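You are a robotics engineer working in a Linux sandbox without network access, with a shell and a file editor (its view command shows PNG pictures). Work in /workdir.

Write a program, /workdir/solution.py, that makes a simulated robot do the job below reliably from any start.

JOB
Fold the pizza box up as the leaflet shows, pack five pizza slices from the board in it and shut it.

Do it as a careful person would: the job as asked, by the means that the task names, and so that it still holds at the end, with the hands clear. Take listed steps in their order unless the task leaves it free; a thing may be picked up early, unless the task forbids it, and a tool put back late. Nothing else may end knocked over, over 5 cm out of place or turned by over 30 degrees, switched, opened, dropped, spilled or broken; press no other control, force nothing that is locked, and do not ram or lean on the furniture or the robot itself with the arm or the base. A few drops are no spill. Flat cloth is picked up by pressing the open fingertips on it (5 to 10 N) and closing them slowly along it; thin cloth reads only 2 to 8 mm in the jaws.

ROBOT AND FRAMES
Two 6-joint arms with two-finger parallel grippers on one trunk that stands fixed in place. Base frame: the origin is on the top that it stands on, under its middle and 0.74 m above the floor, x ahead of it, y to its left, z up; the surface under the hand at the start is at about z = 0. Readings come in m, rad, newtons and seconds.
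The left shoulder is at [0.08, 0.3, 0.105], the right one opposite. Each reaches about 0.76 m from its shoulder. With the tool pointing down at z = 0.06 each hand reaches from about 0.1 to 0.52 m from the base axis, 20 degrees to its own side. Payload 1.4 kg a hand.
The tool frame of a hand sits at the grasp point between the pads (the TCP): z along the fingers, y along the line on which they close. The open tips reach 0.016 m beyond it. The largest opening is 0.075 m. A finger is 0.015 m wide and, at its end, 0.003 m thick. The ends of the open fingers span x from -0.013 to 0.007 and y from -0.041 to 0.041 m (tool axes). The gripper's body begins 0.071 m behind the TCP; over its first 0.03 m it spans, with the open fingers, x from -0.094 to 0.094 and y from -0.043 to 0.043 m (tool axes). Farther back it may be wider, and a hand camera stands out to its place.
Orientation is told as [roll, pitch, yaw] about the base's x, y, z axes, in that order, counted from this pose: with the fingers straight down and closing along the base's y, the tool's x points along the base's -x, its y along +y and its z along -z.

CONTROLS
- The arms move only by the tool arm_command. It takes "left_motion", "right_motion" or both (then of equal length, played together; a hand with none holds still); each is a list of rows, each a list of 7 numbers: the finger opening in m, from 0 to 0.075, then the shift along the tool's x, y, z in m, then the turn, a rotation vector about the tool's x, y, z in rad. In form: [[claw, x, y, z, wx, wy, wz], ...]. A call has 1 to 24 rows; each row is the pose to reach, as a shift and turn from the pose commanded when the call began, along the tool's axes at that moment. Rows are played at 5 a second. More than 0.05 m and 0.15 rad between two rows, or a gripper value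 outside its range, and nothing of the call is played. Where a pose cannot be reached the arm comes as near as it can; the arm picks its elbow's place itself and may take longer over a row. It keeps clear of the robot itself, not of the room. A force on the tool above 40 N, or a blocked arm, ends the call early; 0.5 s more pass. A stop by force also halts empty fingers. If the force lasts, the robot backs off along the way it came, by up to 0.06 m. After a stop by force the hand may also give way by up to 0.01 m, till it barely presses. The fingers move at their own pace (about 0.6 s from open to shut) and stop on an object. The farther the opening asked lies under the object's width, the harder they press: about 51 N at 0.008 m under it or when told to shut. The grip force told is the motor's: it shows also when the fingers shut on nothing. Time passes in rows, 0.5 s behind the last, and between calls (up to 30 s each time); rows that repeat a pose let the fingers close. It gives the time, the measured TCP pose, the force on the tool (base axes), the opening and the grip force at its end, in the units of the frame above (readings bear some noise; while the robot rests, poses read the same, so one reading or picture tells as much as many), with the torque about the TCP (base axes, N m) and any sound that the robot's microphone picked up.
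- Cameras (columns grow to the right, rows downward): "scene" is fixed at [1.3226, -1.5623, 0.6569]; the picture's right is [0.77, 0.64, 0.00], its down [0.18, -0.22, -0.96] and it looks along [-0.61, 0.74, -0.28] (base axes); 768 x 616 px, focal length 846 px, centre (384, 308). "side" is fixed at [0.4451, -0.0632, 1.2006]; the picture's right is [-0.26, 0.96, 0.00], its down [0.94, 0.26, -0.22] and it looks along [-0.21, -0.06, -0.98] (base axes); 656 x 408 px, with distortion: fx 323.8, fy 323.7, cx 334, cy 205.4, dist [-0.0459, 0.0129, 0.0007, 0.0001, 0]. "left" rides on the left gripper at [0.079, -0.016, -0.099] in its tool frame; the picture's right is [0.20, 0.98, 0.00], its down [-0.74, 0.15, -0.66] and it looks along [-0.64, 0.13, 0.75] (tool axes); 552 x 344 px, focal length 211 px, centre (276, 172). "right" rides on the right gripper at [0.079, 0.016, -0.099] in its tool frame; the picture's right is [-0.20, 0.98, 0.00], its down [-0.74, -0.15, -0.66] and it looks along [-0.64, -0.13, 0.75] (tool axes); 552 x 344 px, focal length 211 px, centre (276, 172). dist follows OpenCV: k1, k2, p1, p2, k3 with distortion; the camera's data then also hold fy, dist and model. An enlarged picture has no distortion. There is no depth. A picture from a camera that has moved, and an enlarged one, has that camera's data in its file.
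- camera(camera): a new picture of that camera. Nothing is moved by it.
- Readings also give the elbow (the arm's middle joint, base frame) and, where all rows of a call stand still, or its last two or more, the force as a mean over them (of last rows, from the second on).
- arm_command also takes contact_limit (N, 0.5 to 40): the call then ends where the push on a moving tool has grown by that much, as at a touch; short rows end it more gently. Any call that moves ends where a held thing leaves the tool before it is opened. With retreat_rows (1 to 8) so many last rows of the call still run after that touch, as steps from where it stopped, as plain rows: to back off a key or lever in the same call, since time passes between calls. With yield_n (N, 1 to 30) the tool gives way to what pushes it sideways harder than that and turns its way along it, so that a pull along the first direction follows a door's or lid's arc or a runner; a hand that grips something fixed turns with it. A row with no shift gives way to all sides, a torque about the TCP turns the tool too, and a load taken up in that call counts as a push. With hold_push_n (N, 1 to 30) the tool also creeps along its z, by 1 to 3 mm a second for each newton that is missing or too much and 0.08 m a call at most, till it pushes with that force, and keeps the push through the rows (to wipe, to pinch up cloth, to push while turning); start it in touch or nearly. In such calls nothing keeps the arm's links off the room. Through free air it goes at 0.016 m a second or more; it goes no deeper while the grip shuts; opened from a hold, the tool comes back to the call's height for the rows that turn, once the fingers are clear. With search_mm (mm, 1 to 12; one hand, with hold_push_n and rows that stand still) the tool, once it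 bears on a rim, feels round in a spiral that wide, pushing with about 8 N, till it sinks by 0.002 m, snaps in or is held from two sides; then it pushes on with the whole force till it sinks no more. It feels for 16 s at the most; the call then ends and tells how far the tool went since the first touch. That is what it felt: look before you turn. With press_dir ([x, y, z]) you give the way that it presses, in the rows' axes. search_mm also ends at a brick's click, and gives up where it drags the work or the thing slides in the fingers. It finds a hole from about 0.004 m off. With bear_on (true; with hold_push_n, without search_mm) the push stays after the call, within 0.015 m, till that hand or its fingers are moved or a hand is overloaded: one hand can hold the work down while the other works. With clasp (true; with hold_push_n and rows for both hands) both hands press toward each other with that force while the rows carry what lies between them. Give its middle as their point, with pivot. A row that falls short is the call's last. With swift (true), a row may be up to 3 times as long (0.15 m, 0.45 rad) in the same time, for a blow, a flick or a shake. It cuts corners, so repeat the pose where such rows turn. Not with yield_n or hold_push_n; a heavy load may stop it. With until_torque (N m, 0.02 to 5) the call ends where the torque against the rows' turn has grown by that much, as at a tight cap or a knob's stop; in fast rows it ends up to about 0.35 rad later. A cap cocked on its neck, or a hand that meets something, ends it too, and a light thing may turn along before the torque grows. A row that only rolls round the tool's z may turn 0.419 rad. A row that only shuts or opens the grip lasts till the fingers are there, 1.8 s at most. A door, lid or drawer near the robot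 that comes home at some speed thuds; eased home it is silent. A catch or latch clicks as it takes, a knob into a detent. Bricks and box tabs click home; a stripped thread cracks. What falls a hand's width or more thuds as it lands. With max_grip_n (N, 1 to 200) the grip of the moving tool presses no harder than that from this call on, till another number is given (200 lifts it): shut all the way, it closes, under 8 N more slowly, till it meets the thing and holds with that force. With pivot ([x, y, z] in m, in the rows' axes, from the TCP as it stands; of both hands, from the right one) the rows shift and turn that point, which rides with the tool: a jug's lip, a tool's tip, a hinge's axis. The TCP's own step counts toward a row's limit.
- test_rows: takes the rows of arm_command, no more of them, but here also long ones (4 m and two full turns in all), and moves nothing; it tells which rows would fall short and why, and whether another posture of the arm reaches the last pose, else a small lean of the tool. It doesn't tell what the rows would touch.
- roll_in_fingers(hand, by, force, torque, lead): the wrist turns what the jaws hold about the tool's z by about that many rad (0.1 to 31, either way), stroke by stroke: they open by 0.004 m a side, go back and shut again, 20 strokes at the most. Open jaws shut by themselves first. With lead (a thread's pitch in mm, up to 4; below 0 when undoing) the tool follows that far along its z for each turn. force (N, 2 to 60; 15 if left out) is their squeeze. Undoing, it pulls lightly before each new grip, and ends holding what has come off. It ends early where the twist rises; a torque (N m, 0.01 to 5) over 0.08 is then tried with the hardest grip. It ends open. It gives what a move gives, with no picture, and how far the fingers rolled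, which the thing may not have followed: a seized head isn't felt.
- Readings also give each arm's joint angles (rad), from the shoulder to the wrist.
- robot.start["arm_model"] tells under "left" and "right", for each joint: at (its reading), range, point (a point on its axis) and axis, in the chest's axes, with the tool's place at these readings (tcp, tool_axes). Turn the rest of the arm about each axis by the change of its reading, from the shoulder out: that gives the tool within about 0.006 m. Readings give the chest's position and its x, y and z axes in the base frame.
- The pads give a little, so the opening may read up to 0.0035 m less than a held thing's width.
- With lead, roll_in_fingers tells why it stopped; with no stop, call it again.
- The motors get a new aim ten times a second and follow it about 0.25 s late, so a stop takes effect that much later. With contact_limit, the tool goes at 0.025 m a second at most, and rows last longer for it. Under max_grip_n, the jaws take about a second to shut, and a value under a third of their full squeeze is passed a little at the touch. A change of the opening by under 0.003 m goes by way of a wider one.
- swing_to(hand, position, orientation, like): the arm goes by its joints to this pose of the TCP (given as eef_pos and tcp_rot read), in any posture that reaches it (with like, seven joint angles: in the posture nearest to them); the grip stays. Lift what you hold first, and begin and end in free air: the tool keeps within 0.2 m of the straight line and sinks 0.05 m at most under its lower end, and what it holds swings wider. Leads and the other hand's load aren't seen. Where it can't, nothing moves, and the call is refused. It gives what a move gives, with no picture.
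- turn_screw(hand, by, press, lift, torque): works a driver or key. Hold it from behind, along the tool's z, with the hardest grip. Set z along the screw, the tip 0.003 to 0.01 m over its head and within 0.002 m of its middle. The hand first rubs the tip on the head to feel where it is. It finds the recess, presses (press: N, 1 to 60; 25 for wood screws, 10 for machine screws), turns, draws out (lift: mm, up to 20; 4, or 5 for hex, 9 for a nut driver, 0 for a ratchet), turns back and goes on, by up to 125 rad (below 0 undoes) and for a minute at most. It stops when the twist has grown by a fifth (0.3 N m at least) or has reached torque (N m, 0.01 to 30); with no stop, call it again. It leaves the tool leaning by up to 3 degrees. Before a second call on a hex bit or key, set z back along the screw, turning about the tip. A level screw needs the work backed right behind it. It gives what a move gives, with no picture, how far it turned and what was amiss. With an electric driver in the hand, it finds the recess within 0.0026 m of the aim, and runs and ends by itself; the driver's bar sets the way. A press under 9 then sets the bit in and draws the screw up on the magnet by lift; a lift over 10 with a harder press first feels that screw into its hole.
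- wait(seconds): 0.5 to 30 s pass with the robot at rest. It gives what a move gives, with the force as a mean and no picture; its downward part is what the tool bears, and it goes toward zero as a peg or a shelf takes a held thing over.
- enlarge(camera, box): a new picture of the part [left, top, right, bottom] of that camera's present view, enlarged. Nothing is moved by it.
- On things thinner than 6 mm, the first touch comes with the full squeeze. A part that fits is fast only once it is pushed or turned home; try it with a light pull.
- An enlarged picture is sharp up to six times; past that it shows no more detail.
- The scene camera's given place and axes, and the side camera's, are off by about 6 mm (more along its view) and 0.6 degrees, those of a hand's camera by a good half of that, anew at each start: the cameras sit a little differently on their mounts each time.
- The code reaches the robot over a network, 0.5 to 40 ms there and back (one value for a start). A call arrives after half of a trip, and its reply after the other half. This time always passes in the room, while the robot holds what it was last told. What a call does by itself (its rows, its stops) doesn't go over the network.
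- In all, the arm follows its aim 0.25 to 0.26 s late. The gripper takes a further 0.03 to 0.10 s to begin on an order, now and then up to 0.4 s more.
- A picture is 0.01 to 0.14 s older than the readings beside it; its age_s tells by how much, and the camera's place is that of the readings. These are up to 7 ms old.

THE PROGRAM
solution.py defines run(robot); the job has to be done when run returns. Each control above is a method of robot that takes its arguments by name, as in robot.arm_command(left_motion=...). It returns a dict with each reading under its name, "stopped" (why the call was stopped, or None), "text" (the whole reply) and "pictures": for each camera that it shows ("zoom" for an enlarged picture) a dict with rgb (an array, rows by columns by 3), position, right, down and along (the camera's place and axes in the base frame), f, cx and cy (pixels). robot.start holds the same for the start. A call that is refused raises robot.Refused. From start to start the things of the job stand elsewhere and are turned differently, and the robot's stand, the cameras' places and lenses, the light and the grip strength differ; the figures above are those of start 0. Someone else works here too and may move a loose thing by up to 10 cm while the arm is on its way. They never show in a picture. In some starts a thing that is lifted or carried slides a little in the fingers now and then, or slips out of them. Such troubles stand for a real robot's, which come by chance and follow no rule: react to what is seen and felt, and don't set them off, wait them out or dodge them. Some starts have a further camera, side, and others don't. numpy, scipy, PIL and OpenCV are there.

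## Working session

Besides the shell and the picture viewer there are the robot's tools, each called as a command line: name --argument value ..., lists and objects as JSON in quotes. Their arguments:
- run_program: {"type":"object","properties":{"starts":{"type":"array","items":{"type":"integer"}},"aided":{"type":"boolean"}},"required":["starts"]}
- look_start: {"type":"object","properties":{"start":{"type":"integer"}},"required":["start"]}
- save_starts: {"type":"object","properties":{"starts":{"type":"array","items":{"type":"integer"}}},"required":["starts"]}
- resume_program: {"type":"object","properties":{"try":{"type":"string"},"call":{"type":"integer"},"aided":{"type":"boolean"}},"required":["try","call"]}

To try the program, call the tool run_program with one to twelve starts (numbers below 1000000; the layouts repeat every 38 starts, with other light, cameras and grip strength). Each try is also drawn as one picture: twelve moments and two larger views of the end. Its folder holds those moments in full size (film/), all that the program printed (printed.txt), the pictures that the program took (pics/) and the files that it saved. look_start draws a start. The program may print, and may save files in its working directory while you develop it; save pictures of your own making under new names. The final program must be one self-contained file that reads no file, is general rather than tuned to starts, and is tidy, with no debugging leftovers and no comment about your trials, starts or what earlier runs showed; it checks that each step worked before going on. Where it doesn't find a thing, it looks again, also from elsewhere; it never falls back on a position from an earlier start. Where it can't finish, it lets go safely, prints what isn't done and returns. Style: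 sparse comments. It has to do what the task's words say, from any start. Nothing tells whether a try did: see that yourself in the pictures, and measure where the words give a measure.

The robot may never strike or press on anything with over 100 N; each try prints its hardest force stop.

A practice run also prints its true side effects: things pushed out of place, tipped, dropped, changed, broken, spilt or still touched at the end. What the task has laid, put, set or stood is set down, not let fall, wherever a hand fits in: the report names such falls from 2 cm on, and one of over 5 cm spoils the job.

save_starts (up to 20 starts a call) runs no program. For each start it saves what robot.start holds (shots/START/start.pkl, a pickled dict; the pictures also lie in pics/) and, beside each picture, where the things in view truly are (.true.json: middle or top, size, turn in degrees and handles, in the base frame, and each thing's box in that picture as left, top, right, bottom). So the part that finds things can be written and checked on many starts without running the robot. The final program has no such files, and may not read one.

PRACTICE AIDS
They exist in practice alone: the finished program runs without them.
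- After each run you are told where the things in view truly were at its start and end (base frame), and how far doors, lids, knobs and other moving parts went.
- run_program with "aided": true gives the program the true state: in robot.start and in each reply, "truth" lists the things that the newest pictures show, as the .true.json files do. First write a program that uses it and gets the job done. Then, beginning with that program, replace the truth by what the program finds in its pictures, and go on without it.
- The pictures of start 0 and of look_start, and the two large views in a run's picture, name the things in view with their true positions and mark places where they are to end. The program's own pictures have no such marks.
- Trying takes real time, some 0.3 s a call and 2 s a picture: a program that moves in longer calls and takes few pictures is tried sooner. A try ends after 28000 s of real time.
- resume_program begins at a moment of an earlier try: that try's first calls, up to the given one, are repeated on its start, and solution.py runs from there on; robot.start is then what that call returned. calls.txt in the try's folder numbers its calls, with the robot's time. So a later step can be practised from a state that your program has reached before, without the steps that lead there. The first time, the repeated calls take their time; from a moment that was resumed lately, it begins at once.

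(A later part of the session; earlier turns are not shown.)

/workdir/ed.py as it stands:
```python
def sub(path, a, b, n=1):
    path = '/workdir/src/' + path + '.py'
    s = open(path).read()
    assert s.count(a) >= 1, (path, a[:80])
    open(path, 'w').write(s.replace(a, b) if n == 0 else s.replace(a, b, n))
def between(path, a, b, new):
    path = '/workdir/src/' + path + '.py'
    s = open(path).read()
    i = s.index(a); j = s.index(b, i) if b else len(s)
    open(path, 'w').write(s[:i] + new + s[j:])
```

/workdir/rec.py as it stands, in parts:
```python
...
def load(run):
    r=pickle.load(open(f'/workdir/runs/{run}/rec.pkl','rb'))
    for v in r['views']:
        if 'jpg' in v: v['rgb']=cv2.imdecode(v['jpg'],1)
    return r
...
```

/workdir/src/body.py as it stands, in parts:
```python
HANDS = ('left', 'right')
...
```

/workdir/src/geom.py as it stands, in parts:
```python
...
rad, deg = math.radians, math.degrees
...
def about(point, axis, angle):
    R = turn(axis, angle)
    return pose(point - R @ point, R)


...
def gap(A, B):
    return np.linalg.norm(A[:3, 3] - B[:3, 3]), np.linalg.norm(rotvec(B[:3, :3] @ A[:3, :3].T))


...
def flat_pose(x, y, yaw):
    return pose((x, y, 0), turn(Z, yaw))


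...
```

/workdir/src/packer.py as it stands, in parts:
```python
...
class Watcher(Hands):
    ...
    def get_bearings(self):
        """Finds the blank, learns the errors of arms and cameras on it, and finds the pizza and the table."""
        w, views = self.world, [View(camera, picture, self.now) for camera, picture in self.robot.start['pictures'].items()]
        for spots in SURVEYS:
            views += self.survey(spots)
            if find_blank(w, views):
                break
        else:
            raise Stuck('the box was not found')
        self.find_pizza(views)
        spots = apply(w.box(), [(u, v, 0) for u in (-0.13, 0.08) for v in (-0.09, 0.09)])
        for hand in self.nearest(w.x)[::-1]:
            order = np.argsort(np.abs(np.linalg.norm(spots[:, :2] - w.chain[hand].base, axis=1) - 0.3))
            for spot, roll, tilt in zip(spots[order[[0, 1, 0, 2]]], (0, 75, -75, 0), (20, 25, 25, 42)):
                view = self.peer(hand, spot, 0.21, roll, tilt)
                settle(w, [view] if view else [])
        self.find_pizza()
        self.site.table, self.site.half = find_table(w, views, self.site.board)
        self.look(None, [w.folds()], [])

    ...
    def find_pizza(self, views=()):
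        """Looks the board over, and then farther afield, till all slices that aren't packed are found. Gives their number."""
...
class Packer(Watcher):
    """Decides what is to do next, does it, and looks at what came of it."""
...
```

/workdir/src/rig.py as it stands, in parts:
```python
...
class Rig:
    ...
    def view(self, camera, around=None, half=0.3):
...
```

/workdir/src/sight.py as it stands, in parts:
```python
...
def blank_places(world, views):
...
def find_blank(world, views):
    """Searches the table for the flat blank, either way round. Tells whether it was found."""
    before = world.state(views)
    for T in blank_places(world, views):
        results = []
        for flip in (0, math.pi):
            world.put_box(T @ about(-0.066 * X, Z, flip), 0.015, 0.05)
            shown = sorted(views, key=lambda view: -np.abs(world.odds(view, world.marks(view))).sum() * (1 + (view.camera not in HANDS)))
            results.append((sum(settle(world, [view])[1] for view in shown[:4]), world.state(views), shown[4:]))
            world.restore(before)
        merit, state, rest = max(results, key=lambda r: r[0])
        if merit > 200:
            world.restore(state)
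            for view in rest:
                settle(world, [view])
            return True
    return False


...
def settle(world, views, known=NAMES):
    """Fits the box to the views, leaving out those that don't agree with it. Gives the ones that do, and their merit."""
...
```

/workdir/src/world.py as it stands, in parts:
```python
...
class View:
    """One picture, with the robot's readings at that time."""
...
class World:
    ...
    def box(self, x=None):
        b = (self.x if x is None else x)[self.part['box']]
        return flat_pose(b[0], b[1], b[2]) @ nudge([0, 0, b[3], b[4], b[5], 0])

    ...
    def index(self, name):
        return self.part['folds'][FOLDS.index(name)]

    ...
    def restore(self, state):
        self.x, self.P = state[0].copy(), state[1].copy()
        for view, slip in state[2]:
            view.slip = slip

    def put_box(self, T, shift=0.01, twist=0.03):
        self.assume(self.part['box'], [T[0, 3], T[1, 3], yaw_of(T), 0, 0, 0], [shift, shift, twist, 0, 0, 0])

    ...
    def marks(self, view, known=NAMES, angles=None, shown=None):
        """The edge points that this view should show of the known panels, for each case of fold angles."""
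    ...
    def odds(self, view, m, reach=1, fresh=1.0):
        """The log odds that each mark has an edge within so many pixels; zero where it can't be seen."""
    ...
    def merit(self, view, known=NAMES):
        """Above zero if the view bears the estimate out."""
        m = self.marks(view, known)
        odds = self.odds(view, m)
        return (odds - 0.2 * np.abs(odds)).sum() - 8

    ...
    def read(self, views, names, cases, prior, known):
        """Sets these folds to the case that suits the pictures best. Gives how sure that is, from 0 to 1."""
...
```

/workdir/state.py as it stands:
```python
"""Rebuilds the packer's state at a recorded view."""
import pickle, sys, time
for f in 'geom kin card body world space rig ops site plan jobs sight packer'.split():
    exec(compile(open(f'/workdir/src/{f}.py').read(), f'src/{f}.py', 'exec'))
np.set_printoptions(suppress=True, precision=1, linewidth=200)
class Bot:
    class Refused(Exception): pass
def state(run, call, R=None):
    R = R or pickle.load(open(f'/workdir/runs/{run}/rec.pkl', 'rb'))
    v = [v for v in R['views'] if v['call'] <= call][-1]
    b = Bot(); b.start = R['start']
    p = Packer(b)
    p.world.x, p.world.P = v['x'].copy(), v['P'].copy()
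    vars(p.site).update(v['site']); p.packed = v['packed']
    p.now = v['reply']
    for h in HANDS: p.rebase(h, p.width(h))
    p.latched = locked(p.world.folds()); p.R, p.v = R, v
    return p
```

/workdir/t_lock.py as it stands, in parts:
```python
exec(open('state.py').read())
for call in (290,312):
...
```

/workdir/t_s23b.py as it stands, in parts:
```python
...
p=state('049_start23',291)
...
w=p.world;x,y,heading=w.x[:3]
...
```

View /workdir/pics/m.png

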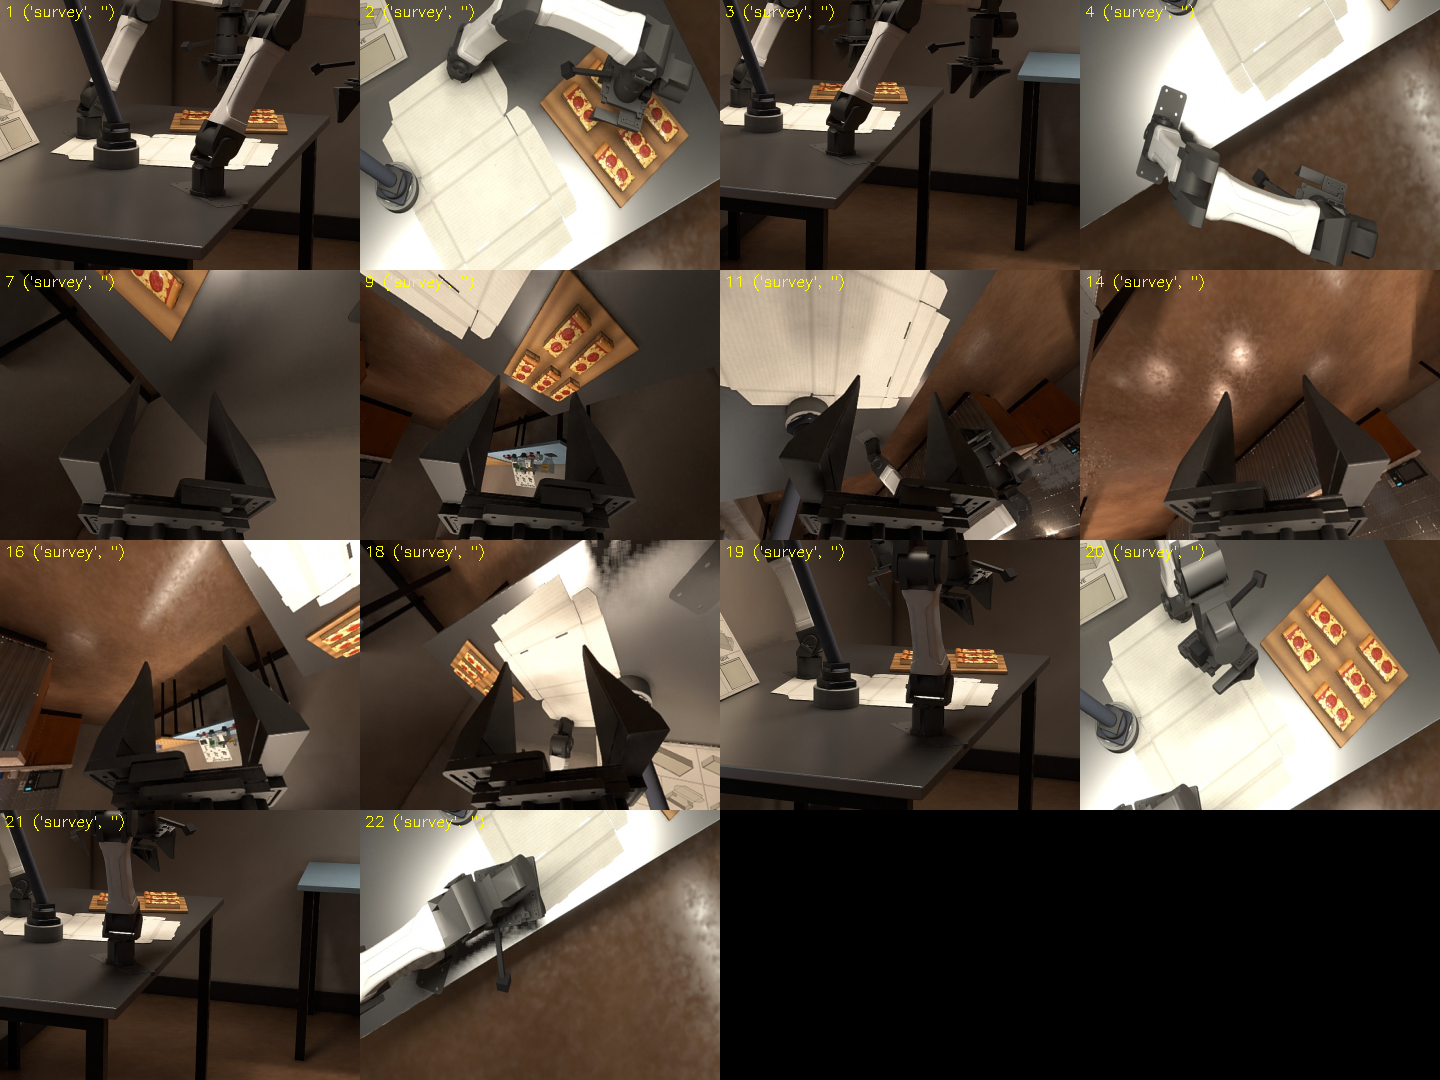

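```bash
cd /workdir && nproc && cat > t_59.py <<'E'
exec(open('state.py').read())
run=sys.argv[1]
R=pickle.load(open(f'runs/{run}/rec.pkl','rb'))
def mk(v):
    rgb=cv2.imdecode(v['jpg'],1); T=v['told']
    return View(v['camera'],dict(rgb=rgb,f=v['f'],cx=v['centre'][0]+.5,cy=v['centre'][1]+.5,position=T[:3,3],right=T[:3,0],down=T[:3,1],along=T[:3,2]),v['reply'])
b=Bot(); b.start=R['start']; p=Packer(b); w=p.world
side=any(v['camera']=='side' for v in R['views'])
views=[View(c,pic,p.now) for c,pic in R['start'].get('pictures',{}).items() if 'rgb' in pic and (side or c!='side')]+[mk(v) for v in R['views'][:8+2*side]]
tb=R['views'][0]['truth']['box']; TB=flat_pose(*tb['centre'][:2],rad(tb['yaw']-90))
before=w.state(views); out=[]
for T in blank_places(w,views):
    for flip in (0,math.pi):
        w.put_box(T@about(-0.066*X,Z,flip),0.015,0.05)
        shown = sorted(views, key=lambda view: -np.abs(w.odds(view, w.marks(view))).sum() * (1 + (view.camera not in HANDS)))
        shown = [shown[k] for k in sorted(range(len(shown)), key=lambda k: sum(v.camera == shown[k].camera for v in shown[:k]))]
        m=[round(settle(w,[v])[1]) for v in shown[:4]]
        if sum(m)>20: m+=[round(settle(w,[v])[1]) for v in shown[4:]]
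        ok=gap(w.box(),TB)[0]<0.025 and gap(w.box(),TB)[1]<0.1
        if sum(m): out.append(('+' if ok else '-')+f'{sum(m[:4])}/{sum(m)}'+(f"s{max(x for x,v in zip(m,shown) if v.camera=='side')}" if ok and side else ''))
        w.restore(before)
print(run,*out)
E
time (ls runs | grep -E "^05[34]_" | OMP_NUM_THREADS=1 xargs -P $(nproc) -n1 python3 t_59.py)
```

```text
2
053_start115 +536/1223s100 +116/797s0
053_start114 +654/1476s150 +654/1480s150 +602/1479s151 +602/1476s151
053_start116 +1119/1809 +1120/1809 -32/243 +1045/1809 +1081/1808
053_start117 +679/1119s198 +680/1118s199 +678/1115s200 +677/1115s200
053_start120 +430/695 +431/696 +432/696
053_start119 +1037/2109s235 +1033/2106s232 +1030/2104s231
053_start121 +1061/1649 +1043/1646 +1057/1644
053_start123 +1078/1650 +1076/1649 +1077/1648
053_start124 +661/912 +662/912
053_start125 +603/1338s168 +698/1404s166 +536/1245s73
053_start141 +1055/1625 +1056/1627 +1041/1622 +1056/1624 +1057/1628
053_start140 +807/1713s143 +807/1714s144 +853/1713s143 +852/1712s142 +852/1712s143
054_start155 +841/1209 +841/1209 +844/1212 +843/1212
054_start158 +280/597s0 +281/598s0 +281/597s0
054_start162 +1009/1425 +1008/1422 +1013/1429
054_start164 +853/1427 +852/1425 -17/17 +840/1431 +776/1433
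054_start166 +712/1723s61 +712/1723s61
054_start168 +586/1347s174 +649/1346s174 +93/852s173 +586/1347s174 +649/1346s174
054_start169 +721/1676s83 +721/1678s84 +721/1678s83
054_start171 +780/2015s141 +780/2015s141
054_start172 +1002/1627 +1002/1625 +1003/1629 +1001/1626
054_start174 +736/1049 +763/1052 +760/1048
054_start175 +586/1493s92 +585/1491s92 +586/1493s93
054_start177 +528/807 +530/808
real	1m47.308s
user	3m18.941s
sys	0m9.421s
```

```bash
cd /workdir && python3 - <<'E'
from ed import *
sub('sight', """            results.append((sum(settle(world, [view])[1] for view in shown[:4])""", """            shown = sorted(shown, key=lambda view: [v.camera for v in shown[:shown.index(view)]].count(view.camera))
            results.append((sum(settle(world, [view])[1] for view in shown[:4])""")
sub('sight', """        if merit > 200:
            world.restore(state)
            for view in rest:
                settle(world, [view])
            return True
""", """        if merit > 70:
            world.restore(state)
            if 2 * merit + sum(settle(world, [view])[1] for view in rest) > 450:
                return True
            world.restore(before)
""")
sub('sight', "either way round. Tells", "either way round, with each camera's best view first. Tells")
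sub('packer', """        self.find_pizza(views)
""", """        # Seen from above, glare on the table can hide the card's edges.
        self.fixed = [camera for camera in self.fixed if camera == 'scene' or any(w.merit(view) > 20 for view in views if view.camera == camera)]
        self.find_pizza(views)
""")
E
grep -n "self.fixed" src/*.py | cut -c1-170; sed -n 200,260p src/dev.py; python3 brief.py 054 155 162 171 177 175 | cut -c1-2600
```

```text
src/dev.py:229:        self.fixed = ['scene']
src/packer.py:51:        return [self.view(camera, around, half) for camera in self.fixed]
src/packer.py:54:        views = self.fixed_views((0.3, 0.22, 0), 0.45) + self.fixed_views((0.3, -0.22, 0), 0.45)
src/packer.py:69:        self.fixed = [camera for camera in self.fixed if camera == 'scene' or any(w.merit(view) > 20 for view in views if view.camera == camera)]
src/packer.py:85:                yield [view] + self.fixed_views(middle, 0.4) * (k == 1)
src/packer.py:148:            views += self.fixed_views(before[:3, 3] + 0.03 * Z, 0.3)
src/packer.py:156:        return [self.view(hand) for hand in HANDS] + self.fixed_views(self.world.box()[:3, 3] + 0.06 * Z, 0.28)
src/packer.py:193:        views = [self.view(hand)] * bool(hand) + self.fixed_views(middle(['base', 'back', *doubtful[:1]]), 0.3) if hand else []
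src/packer.py:206:                views += self.fixed_views(target, 0.45)
src/rig.py:42:        self.fixed = [name for name in self.lenses if name not in HANDS]
        [ints([*apply(inv(true_box()), t['centre']) * 1e3, (t['yaw'] - TRUTH['box']['yaw'] + 90) % 180]) for t in TRUTH['slices']
         if np.abs(apply(inv(true_box()), t['centre'])[:2] / (0.09, 0.135)).max() <= 1])
    return found


def _plain(o):
    if isinstance(o, dict):
        return {k: _plain(v) for k, v in o.items()}
    if isinstance(o, (list, tuple)):
        return (list if isinstance(o, list) else tuple)(_plain(v) for v in o)
    return o


def variant(tag, options):
    import os
    for i in range(99):
        try:
            os.close(os.open(f'/tmp/variant_{tag}_{i}', os.O_CREAT | os.O_EXCL))
            break
        except FileExistsError:
            pass
    OPT.update(options[i % len(options)])
    log('variant', i, OPT, os.getcwd())


@hook(Packer, '__init__')
def _(old, self, robot):
    old(self, robot)
    if OPT.get('no_side'):
        self.fixed = ['scene']
        robot.start['pictures'].pop('side', None)


@hook(Packer, 'work')
def _(old, self):
    try:
        old(self)
        log('DONE')
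    except Stuck as e:
        log('STUCK', e)
        raise


_run = run


def logged_run(robot):
    note(robot.start)
    try:
        _run(robot)
    except Exception:
        log(traceback.format_exc())
        raise
    finally:
        pickle.dump(_plain(dict(views=VIEWS, record=RECORD, start=dict(robot.start))), open('rec.pkl', 'wb'))
        log(f'real {time.time() - T0:.0f} sim {RECORD[-1]["reply"]["time"]:.0f} cpu {time.process_time():.0f}')
== start155  {limit: 1700, no_side: 1}
78 pry side- l:  | 92 pry side- l: side-23 | 110 pry side- l: side-84>42 | 123 press side- l: side-16 | 143 pry side- l:  | 159 pry side- l:  | 174 drag L2 | 215 pry side- l: side-80>38 | 236 press side- l: side-140>81 | 252 drag side-90 | 275 pry side+ r: side-81,side+26 | 298 pry side+ r: side+131>64 | 311 flatt side+ r: side+142>79 | 324 flatt side+ r: side+141>82 | 337 crack ear+ l: ear+155>84 | 362 crack heel+ r: heel+119>62 | 390 tuck heel+ r: heel+169>91 | 403 crack heel- r: heel-119>62 | 418 tuck heel- r: heel-170>90 | 430 drag side-89 | 455 crack ear- l: side-81,ear-156>85 | 486 pry inner l: L3 rim17 | 509 raise front l: front76>37,inner11>2,rim45>22 | 533 lock front l: side-88,ear+98>90,ear-95>90,front91,inner110>99,rim92>82,side+88 | 575 pry wing- r: wing-16 | 591 pry wing- r: wing-90>44 | 603 press wing- r: wing-120>66 | 619 flatt wing- r: wing-165>90 | 634 drag | 657 drag  | 676 pry wing+ l: wing+25 | 690 pry wing+ l: wing+157>78 | 704 flatt wing+ l: wing+171>94 | 717 pry flap l: L2 flap25 | 736 pry flap l: L2 flap101>49 | 752 press flap l: flap122>70 | 768 trim flap l: flap130>76 | 783 drag | 810 raise lid l: back56>18 | 836 pack0 slice l: | 858 pack1 slice l: | 880 pack2 slice l: | 923 pack3 slice l: | 963 pack4 slice l: | 986 drag  | 1002 shut lid r: lid91,back91>87,flap123>88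 | DONE | real 1399 sim 1070 cpu 140
== start162  {limit: 1700, no_side: 1}
76 pry side- l: SNAG(40 N) | 89 pry side- l: side-39>27 | 102 pry side- l: side-92>45 | 113 press side- l: side-141>81 | 129 drag side-90 | 159 pry side+ l: side-81,side+8 | 172 pry side+ l: SNAG(40 N) | 182 pry side+ l: side+56>34 | 194 press side+ l: side+140>81 | 210 crack heel+ r: heel+159>87 | 237 crack ear- l: ear-119>62 | 265 tuck ear- l: ear-147>81 | 278 crack ear+ l: ear+119>62 | 306 tuck ear+ r: ear+155>82 | 338 crack heel- l: heel-89>46 | 362 tuck heel- l: heel-164>89,side-88>79 | 374 pry inner r: rim17 | 394 raise front l: front76>37,inner14>4,rim49>24 | 422 lock front l: side+90,ear+90,ear-101>90,front89,inner110>97,rim96>84,side-89 | 474 drag | 494 pry wing- r: wing-14 | 506 pry wing- r: SNAG(40 N) wing-87 | 517 press wing- r: wing-154>90 | 535 drag  | 549 drag | 567 pry wing+ l: wing+16 | 583 pry wing+ l: wing+88>43 | 595 press wing+ l: wing+155>90 | 612 drag | 626 pry flap l: SNAG(out of reach) | 639 drag | 658 pry flap l: flap27 | 674 pry flap l: flap138>70 | 687 trim flap l: flap141>81 | 702 drag | 720 raise lid r: back59>20 | 758 pack0 slice l: SNAG(stopped in row 4 (left ha) | 776 pack0 slice l:  | 797 pack1 slice l: | 824 pack2 slice l: | 844 pack3 slice l: | 888 pack4 slice l: | 909 shut lid r: lid91,back91>87,flap120>88 | DONE | real 1296 sim 972 cpu 116
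== start171  {limit: 1700}
83 pry side+ r: | 95 pry side- r: SNAG(40 N) | 107 pry side- r: side-13 | 120 pry side- r: side-61>34 | 133 pry side+ r: | 148 pry side- r: side-135>66 | 162 flatt side- r: side-140>78 | 177 flatt side- r: side-138>81 | 190 flatt side- r: side-139>82 | 204 drag side-90 | 231 pry side+ r: side+32>27,side-82 | 244 pry side+ r: side+135>67 | 258 flatt side+ r: side+141>79 | 271 flatt side+ r: side+140>82 | 286 crack heel- r: heel-118>62 | 313 tuck heel- r: heel-160>86 | 335 crack ear- r: ear-88>45 | 352 tuck ear- r: ear-144>78 | 363 tuck ear- r: ear-159>87 | 379 drag side+90 | 411 crack heel+ r: side+82,heel+160>87 | 441 crack ear+ r: ear+155>85 | 468 pry inner r:  | 486 pry inner r: rim12 | 499 pry inner r: inner11>1,rim49>26 | 513 raise front l: front73>36,rim47>27 | 539 drag side-90 | 577 lock front l: SNAG(40 N) SNAG(46 N) ear+98>90,front90,inner110>98,rim96>82,side+90 | 632 pry wing- r: SNAG(40 N) | 649 pry wing- r: wing-18 | 662 pry wing- r: SNAG(54 N) | 680 press wing- r: wing-159>93 | 701 drag | 720 pry wing+ r: wing+35 | 736 pry wing+ r: wing+144>77 | 749 flatt wing+ r: wing+161>88 | 762 flatt wing+ r: wing+163>94 | 775 pry flap r: SNAG(40 N) | 788 pry flap r: | 805 pry flap r: flap9 | 817 pry flap r: SNAG(44 N) | 829 press flap r: flap132>76 | 849 drag [wing-:83~93] | 867 raise lid r: back62>22 | 909 pack0 slice r:  | 931 pack1 slice r: | 951 pack2 slice l: | 979 pack3 slice l: | 1006 pack4 slice l: | 1034 shut lid r: lid92,back90>87,flap122>88 | DONE | real 1488 sim 1100 cpu 126
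== start175  {limit: 1700}
90 pry side- r:  | 104 pry side- r: side-52>31 | 118 pry side- r: side-118>58 | 130 press side- r: side-143>83 | 147 drag side-90 | 181 drag | 207 pry side+ r: side-83,side+13 | 220 pry side+ r: side+62>36 | 232 press side+ r: side+140>81 | 248 crack ear- l: ear-154>84 | 274 crack ear+ r: ear+119>63 | 297 crack heel+ r: heel+89>46 | 313 tuck heel+ r: heel+154>84 | 332 tuck ear+ r: ear+155>83 | 364 drag side-90 | 390 drag | 409 tuck heel+ r: side-83,heel+163>91 | 434 drag side-89 | 465 crack heel- r: side-83>82,heel-160>88 | 493 drag side-90 | 519 pry inner r: side-84,rim6 | 535 pry inner r: inner12>1,rim46>20 | 548 raise front l: front75>37,inner11>2,rim49>24 | 576 drag  | 613 lock front l: ear+101>91,ear-90,front90,inner111>97,rim97>81,side+90 | 656 pry wing- r: wing-11 | 677 pry wing- r: wing-82>42 | 690 press wing- r: wing-149>84 | 713 flatt wing- r: wing-170>96 | 726 drag | 743 drag  | 764 pry wing+ r: wing+7 | 781 pry wing+ r: wing+55>37 | 794 press wing+ r: wing+160>93 | 811 pry flap r: flap9 | 829 pry flap r: flap54>36 | 842 press flap r: flap63>32 | 859 pry flap r: flap136>66 | 872 trim flap r: flap126>70 | 888 drag | 907 drag | 928 trim flap r: flap140>81 | 947 raise lid r: back62>20 | 982 pack0 slice r:  | 1007 pack1 slice r: | 1028 pack2 slice r: | 1051 pack3 slice r: | 1073 pack4 slice r: | 1092 drag | 1109 shut lid r: lid91,back91>87,flap126>88 | DONE | real 1620 sim 1180 cpu 183
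== start177  {limit: 1700, no_side: 1}
94 pry side+ l: SNAG(40 N) | 105 pry side+ l: side+25 | 118 pry side+ l: side+101>48 | 130 press side+ l: side+142>82 | 146 drag side+89 | 173 pry side- l: side+82,side-19 | 186 pry side- l: side-86>42 | 197 press side- l: side-142>83 | 213 crack ear- r: ear-155>85 | 242 crack heel+ l: heel+119>62 | 267 tuck heel+ l: heel+169>90 | 279 crack ear+ l: ear+89>45 | 300 tuck ear+ l: ear+155>83 | 320 drag side+90 | 352 crack heel- r: side+83,heel-119>62 | 376 tuck heel- r: heel-168>91 | 388 pry inner l: rim18 | 405 raise front l: L2 front73>36,inner11>2,rim46>22 | 434 lock front l: side-90,ear+98>90,front91>90,inner110>94,rim96>86,side+90 | 478 drag | 496 pry wing- r: wing-10 | 510 pry wing- r: wing-86>43 | 523 press wing- r: wing-154>90 | 540 drag | 554 pry wing+ r: SNAG(40 N) | 563 pry wing+ r: wing+26 | 578 pry wing+ r: wing+113>55 | 590 press wing+ r: wing+155>90 | 606 pry flap l: SNAG(out of reach) | 620 pry flap l: SNAG(out of reach) | 627 pry flap l: SNAG(out of reach) | 635 drag SNAG(no place for the box) | 635 pry flap l: SNAG(out of reach) | 647 pry flap l: SNAG(out of reach) | 654 pry flap l: SNAG(out of reach) | 662 drag | 679 pry flap l: SNAG(out of reach) | 689 pry flap l: SNAG(out of reach) | 697 pry flap l: SNAG(out of reach) | 705 drag | 722 drag  | 740 drag | 756 pry flap l: SNAG(out of reach)  | 765 pry flap l: SNAG(out of reach) | 773 pry flap l: SNAG(out of reach) | 782 drag | 801 drag | 824 pry flap l: flap6 | 841 pry flap l: L2 flap70>38 | 855 press flap l: flap118>68 | 872 trim flap l: flap126>74 | 887 raise lid r: [back:9~15 lid:7~-1] back47>15 | 910 raise lid r: back46>15,lid13 | 1002 pack0 slice l: lid-1 | 1032 pack1 slice l: | 1059 pack2 slice l: | 1087 pack3 slice l: | 1134 drag | 1154 pack4 slice l: | 1178 shut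 lid l: lid93,back90>87,flap115>88 | DONE | real 1582 sim 1245 cpu 158
```

```bash
cd /workdir && grep -n "('pry', 'flap')" runs/054_start177/log.txt | head -3; awk "/# \('pry', 'flap'\)/{f=1} f" runs/054_start177/log.txt | head -50 | cut -c1-200; cat src/rig.py
```

```text
241:# ('pry', 'flap') left cost 0.0 call 341 t=606 cpu 85
248:# ('pry', 'flap') left cost 0.0 call 351 t=620 cpu 85
255:# ('pry', 'flap') left cost 0.2 call 361 t=627 cpu 86
# ('pry', 'flap') left cost 0.0 call 341 t=606 cpu 85
   check 1 moved 1,0,0 err -6,3,1
  l tip=-284,83,-0 w=75 e=0,0,0 F=2,-3,13 g=0 
   TEXT left hand out of reach, approached as far as the arm can: row 1 (row 1: the arm would meet the robot's body; short by 0.003 m and 0.0 rad)
SNAG out of reach
   study lesc flap:1/1.00
   look 368,41,53 err -8,1,1 -> rim=83 wing+=86 
# ('pry', 'flap') left cost 0.0 call 351 t=620 cpu 85
   check 1 moved 1,0,0 err -7,2,1
  l tip=-283,83,-0 w=75 e=0,0,0 F=-1,5,9 g=0 
   TEXT left hand out of reach, approached as far as the arm can: row 1 (row 1: the arm would meet the robot's body; short by 0.006 m and 0.0 rad)
SNAG out of reach
   study lesc flap:0/1.00
   look 368,42,53 err -8,2,1 ->  
# ('pry', 'flap') left cost 0.2 call 361 t=627 cpu 86
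   check 1 moved 1,1,0 err -7,3,1
  l tip=-284,83,0 w=75 e=0,0,0 F=-0,1,10 g=0 
   TEXT left hand out of reach, approached as far as the arm can: row 1 (row 1: the arm would meet the robot's body; short by 0.005 m and 0.017 rad)
SNAG out of reach
   study lesc flap:1/1.00
   look 368,41,53 err -8,1,1 ->  
# ('drag', 'box') for ('pry', 'flap') call 371 t=635 cpu 86
SNAG no place for the box
# ('pry', 'flap') left cost 0.2 call 371 t=635 cpu 90
   check 1 moved 1,3,0 err -6,4,1
  l tip=-282,82,-1 w=75 e=0,0,0 F=3,-2,9 g=0 
   TEXT left hand out of reach, approached as far as the arm can: row 2 (row 2: the arm would meet the robot's body; short by 0.004 m and 0.0 rad)
SNAG out of reach
   study lesc flap:1/1.00
   look 368,43,53 err -8,3,1 ->  
# ('pry', 'flap') left cost 0.0 call 381 t=647 cpu 90
   check 1 moved 0,-0,0 err -7,3,1
  l tip=-284,83,-0 w=75 e=0,0,0 F=2,-3,12 g=0 
   TEXT left hand out of reach, approached as far as the arm can: row 1 (row 1: the arm would meet the robot's body; short by 0.004 m and 0.0 rad)
SNAG out of reach
   study lesc flap:0/1.00
   look 369,43,53 err -7,3,1 ->  
# ('pry', 'flap') left cost 0.2 call 391 t=654 cpu 91
   check 1 moved 0,0,0 err -7,3,1
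  l tip=-284,82,0 w=75 e=0,0,0 F=1,-4,12 g=0 
   TEXT left hand out of reach, approached as far as the arm can: row 1 (row 1: the arm would meet the robot's body; short by 0.005 m and 0.017 rad)
SNAG out of reach
   study lesc flap:0/1.00
   look 369,43,53 err -7,3,1 ->  
# ('drag', 'box') for ('pry', 'flap') call 401 t=662 cpu 92
   to l  369,23,393
  hold l tip=1,127,29 w=2 e=0,-0,0 F=0,-2,4 g=33 
   study lesc 
   look 371,27,34 err -8,5,1 ->  
# ('pry', 'flap') left cost 0.0 call 408 t=679 cpu 96


STIFFNESS = vec(200, 220, 220, 13.2, 11, 10)
OPEN = 0.075


class Snag(Exception):
    """A move that did not go as planned."""


class Overload(Snag):
    """A move that was stopped by force."""


def other(hand):
    return HANDS[1 - HANDS.index(hand)]


def tip_pose(point, R, side=0.0):
    """The tool pose that puts the fingertips' middle (or the spot `side` along the tool's y) at the point."""
    return pose(point - R @ vec(0, side, TIP), R)


class Step:
    """One aim of a hand: true tool pose, opening asked, a force to exert at a point, and the opening expected."""

    def __init__(self, T, jaw, force=(0, 0, 0), at=None, span=None):
        self.T, self.jaw, self.span = T, jaw, jaw if span is None else span
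        self.at = apply(T, (0, 0, TIP)) if at is None else at
        self.wrench = np.r_[force, np.cross(self.at - T[:3, 3], force)]

    def placed(self, frame, vigour=1.0):
        return Step(frame @ self.T, self.jaw, vigour * frame[:3, :3] @ self.wrench[:3], apply(frame, self.at), self.span)


class Rig:
    """Moves the hands in true coordinates, allowing for the arms' errors and softness."""

    def __init__(self, robot):
        self.robot, self.now = robot, robot.start
        self.lenses = {name: View(name, picture, None) for name, picture in robot.start['pictures'].items()}
        self.fixed = [name for name in self.lenses if name not in HANDS]
        self.world = World(robot.start)
        self.command, self.aim, self.synced = {}, {}, {}
        self.carrying, self.clicks = None, 0
        for hand in HANDS:
            self.rebase(hand, min(OPEN, self.now[hand + '_width']))

    def call(self, name, **args):
        reply = getattr(self.robot, name)(**args)
        if 'left_eef_pos' in reply:
            self.clicks += sum(line.count('click') for line in reply['text'].splitlines() if line.startswith('heard'))
            self.now = reply
        return reply

    def tool(self, hand):
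        return self.world.tool(hand, self.now)

    def width(self, hand):
        return self.now[hand + '_width']

    def posture(self, hand, T=None):
        return self.world.chain[hand].joints([self.aim[hand].T if T is None else T])[0][0]

    def balls(self, hand):
        return arm_balls(self.world.chain[hand], self.posture(hand), self.width(hand))

    def rebase(self, hand, jaw):
        self.command[hand], self.aim[hand], self.synced[hand] = read_pose(self.now, hand), Step(self.tool(hand), jaw), False

    def motor_poses(self, hand, steps):
        chain = self.world.chain[hand]
        out = []
        for step, q in zip(steps, self.world.motor_joints(hand, [s.T for s in steps])):
            if step.wrench.any():
                q = q + chain.jacobian(q).T @ step.wrench / STIFFNESS
            out.append(chain.forward(np.clip(q, chain.range[:, 0] + 0.03, chain.range[:, 1] - 0.03)))
        return out

    def between(self, hand, steps, pace, twist):
        """Fills in rows between the steps, so that none is longer than pace (m) and twist (rad)."""
        out, a = [], self.aim[hand]
        for b in steps:
            jaw = a.jaw if abs(b.jaw - a.jaw) < 0.0032 and b.jaw > 0 else b.jaw
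            d, angle = gap(a.T, b.T)
            n = max(1, math.ceil(max(d / pace, angle / twist, np.abs(b.wrench - a.wrench)[:3].max() / 5) - 0.01))
            for s in np.arange(1, n + 1) / n:
                out.append(Step(blend(a.T, b.T, s), jaw))
                out[-1].wrench = a.wrench + s * (b.wrench - a.wrench)
            a = out[-1]
        return out

    def move(self, hand, *steps, pace=0.03, twist=0.145, rest=0, **options):
        rows = self.between(hand, steps, pace, twist)
        rows += rows[-1:] * rest
        todo = list(zip(self.motor_poses(hand, rows), rows))
        while todo:
            part, last = [], self.command[hand]
            while todo and len(part) < 24:
                T, row = todo[0]
                d, angle = gap(last, T)
                n = math.ceil(max(d / 0.049, angle / 0.149))
                last = blend(last, T, 1 / n) if n > 1 else todo.pop(0)[0]
                part.append((last, row))
            shifts = [inv(self.command[hand]) @ T for T, _ in part]
            motion = [[float(np.clip(row.jaw, 0, OPEN)), *D[:3, 3].tolist(), *rotvec(D[:3, :3]).tolist()]
                      for D, (_, row) in zip(shifts, part)]
            reply = self.call('arm_command', **{hand + '_motion': motion}, **options)
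            self.command[hand], self.aim[hand] = part[-1]
            slip = re.search(r'row (\d+).*held thing left', reply['stopped'] or '')
            if slip and self.carrying != hand:
                todo = part[int(slip[1]):] + todo
                self.command = {h: read_pose(self.now, h) for h in HANDS}
            elif reply['stopped'] or any('out of reach' in key for key in reply):
                for h in HANDS if reply['stopped'] else [hand]:
                    self.rebase(h, self.aim[h].jaw)
                raise (Overload if 'force' in (reply['stopped'] or '') else Snag)(reply['stopped'] or 'out of reach')

    def swing(self, hand, T):
        M = self.motor_poses(hand, [Step(T, 0)])[0]
        like = np.insert(self.posture(hand, M), 2, 0).tolist()
        orientation = Rotation.from_matrix(M[:3, :3] @ DOWN).as_euler('xyz').tolist()
        try:
            reply = self.call('swing_to', hand=hand, position=M[:3, 3].tolist(), orientation=orientation, like=like)
        except self.robot.Refused:
            return
        if reply['stopped']:
            self.rebase(hand, self.aim[hand].jaw)
            raise Snag(reply['stopped'])
        self.command[hand], self.aim[hand], self.synced[hand] = M, Step(T, self.aim[hand].jaw), True

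    def feel(self, hand, step, spot, height, stay=0):
        """Touches down with this spot of the tool on something of known height. Gives the error that remains."""
        self.move(hand, Step(shifted(step.T, 0.006 * Z), step.jaw), rest=1)
        free = self.now[hand + '_force'][2]
        for dz in np.arange(0, -0.022, -0.003):
            self.move(hand, Step(shifted(step.T, dz * Z), step.jaw, -7 * Z), pace=0.004, rest=1)
            push = self.now[hand + '_force'][2] - free
            if push > 3.5:
                break
        else:
            raise Snag('nothing under the finger')
        height -= 0.00015 * push
        self.world.felt(hand, self.now, spot, height, 0.0007)
        here = self.tool(hand)
        self.aim[hand] = Step(here, step.jaw, -7 * Z)
        for force in (11, 15, 19, 22, 25):
            if self.now[hand + '_force'][2] - free < stay:
                self.move(hand, Step(here, step.jaw, -force * Z), rest=1)
        return apply(here, spot)[2] - height

    def view(self, camera, around=None, half=0.3):
        if around is None:
            return View(camera, self.call('camera', camera=camera)['pictures'][camera], self.now)
        whole = self.lenses[camera]
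        centre, depth = whole.project(self.world.eye(whole), np.asarray(around, float))
        size = np.minimum(whole.size, whole.size / whole.size[0] * 2 * half * whole.f / depth)
        corner = np.clip(centre - size / 2, 0, whole.size - size)
        box = [int(a) for a in (*corner, *(corner + size))]
        return View(camera, self.call('enlarge', camera=camera, box=box)['pictures']['zoom'], self.now)
```

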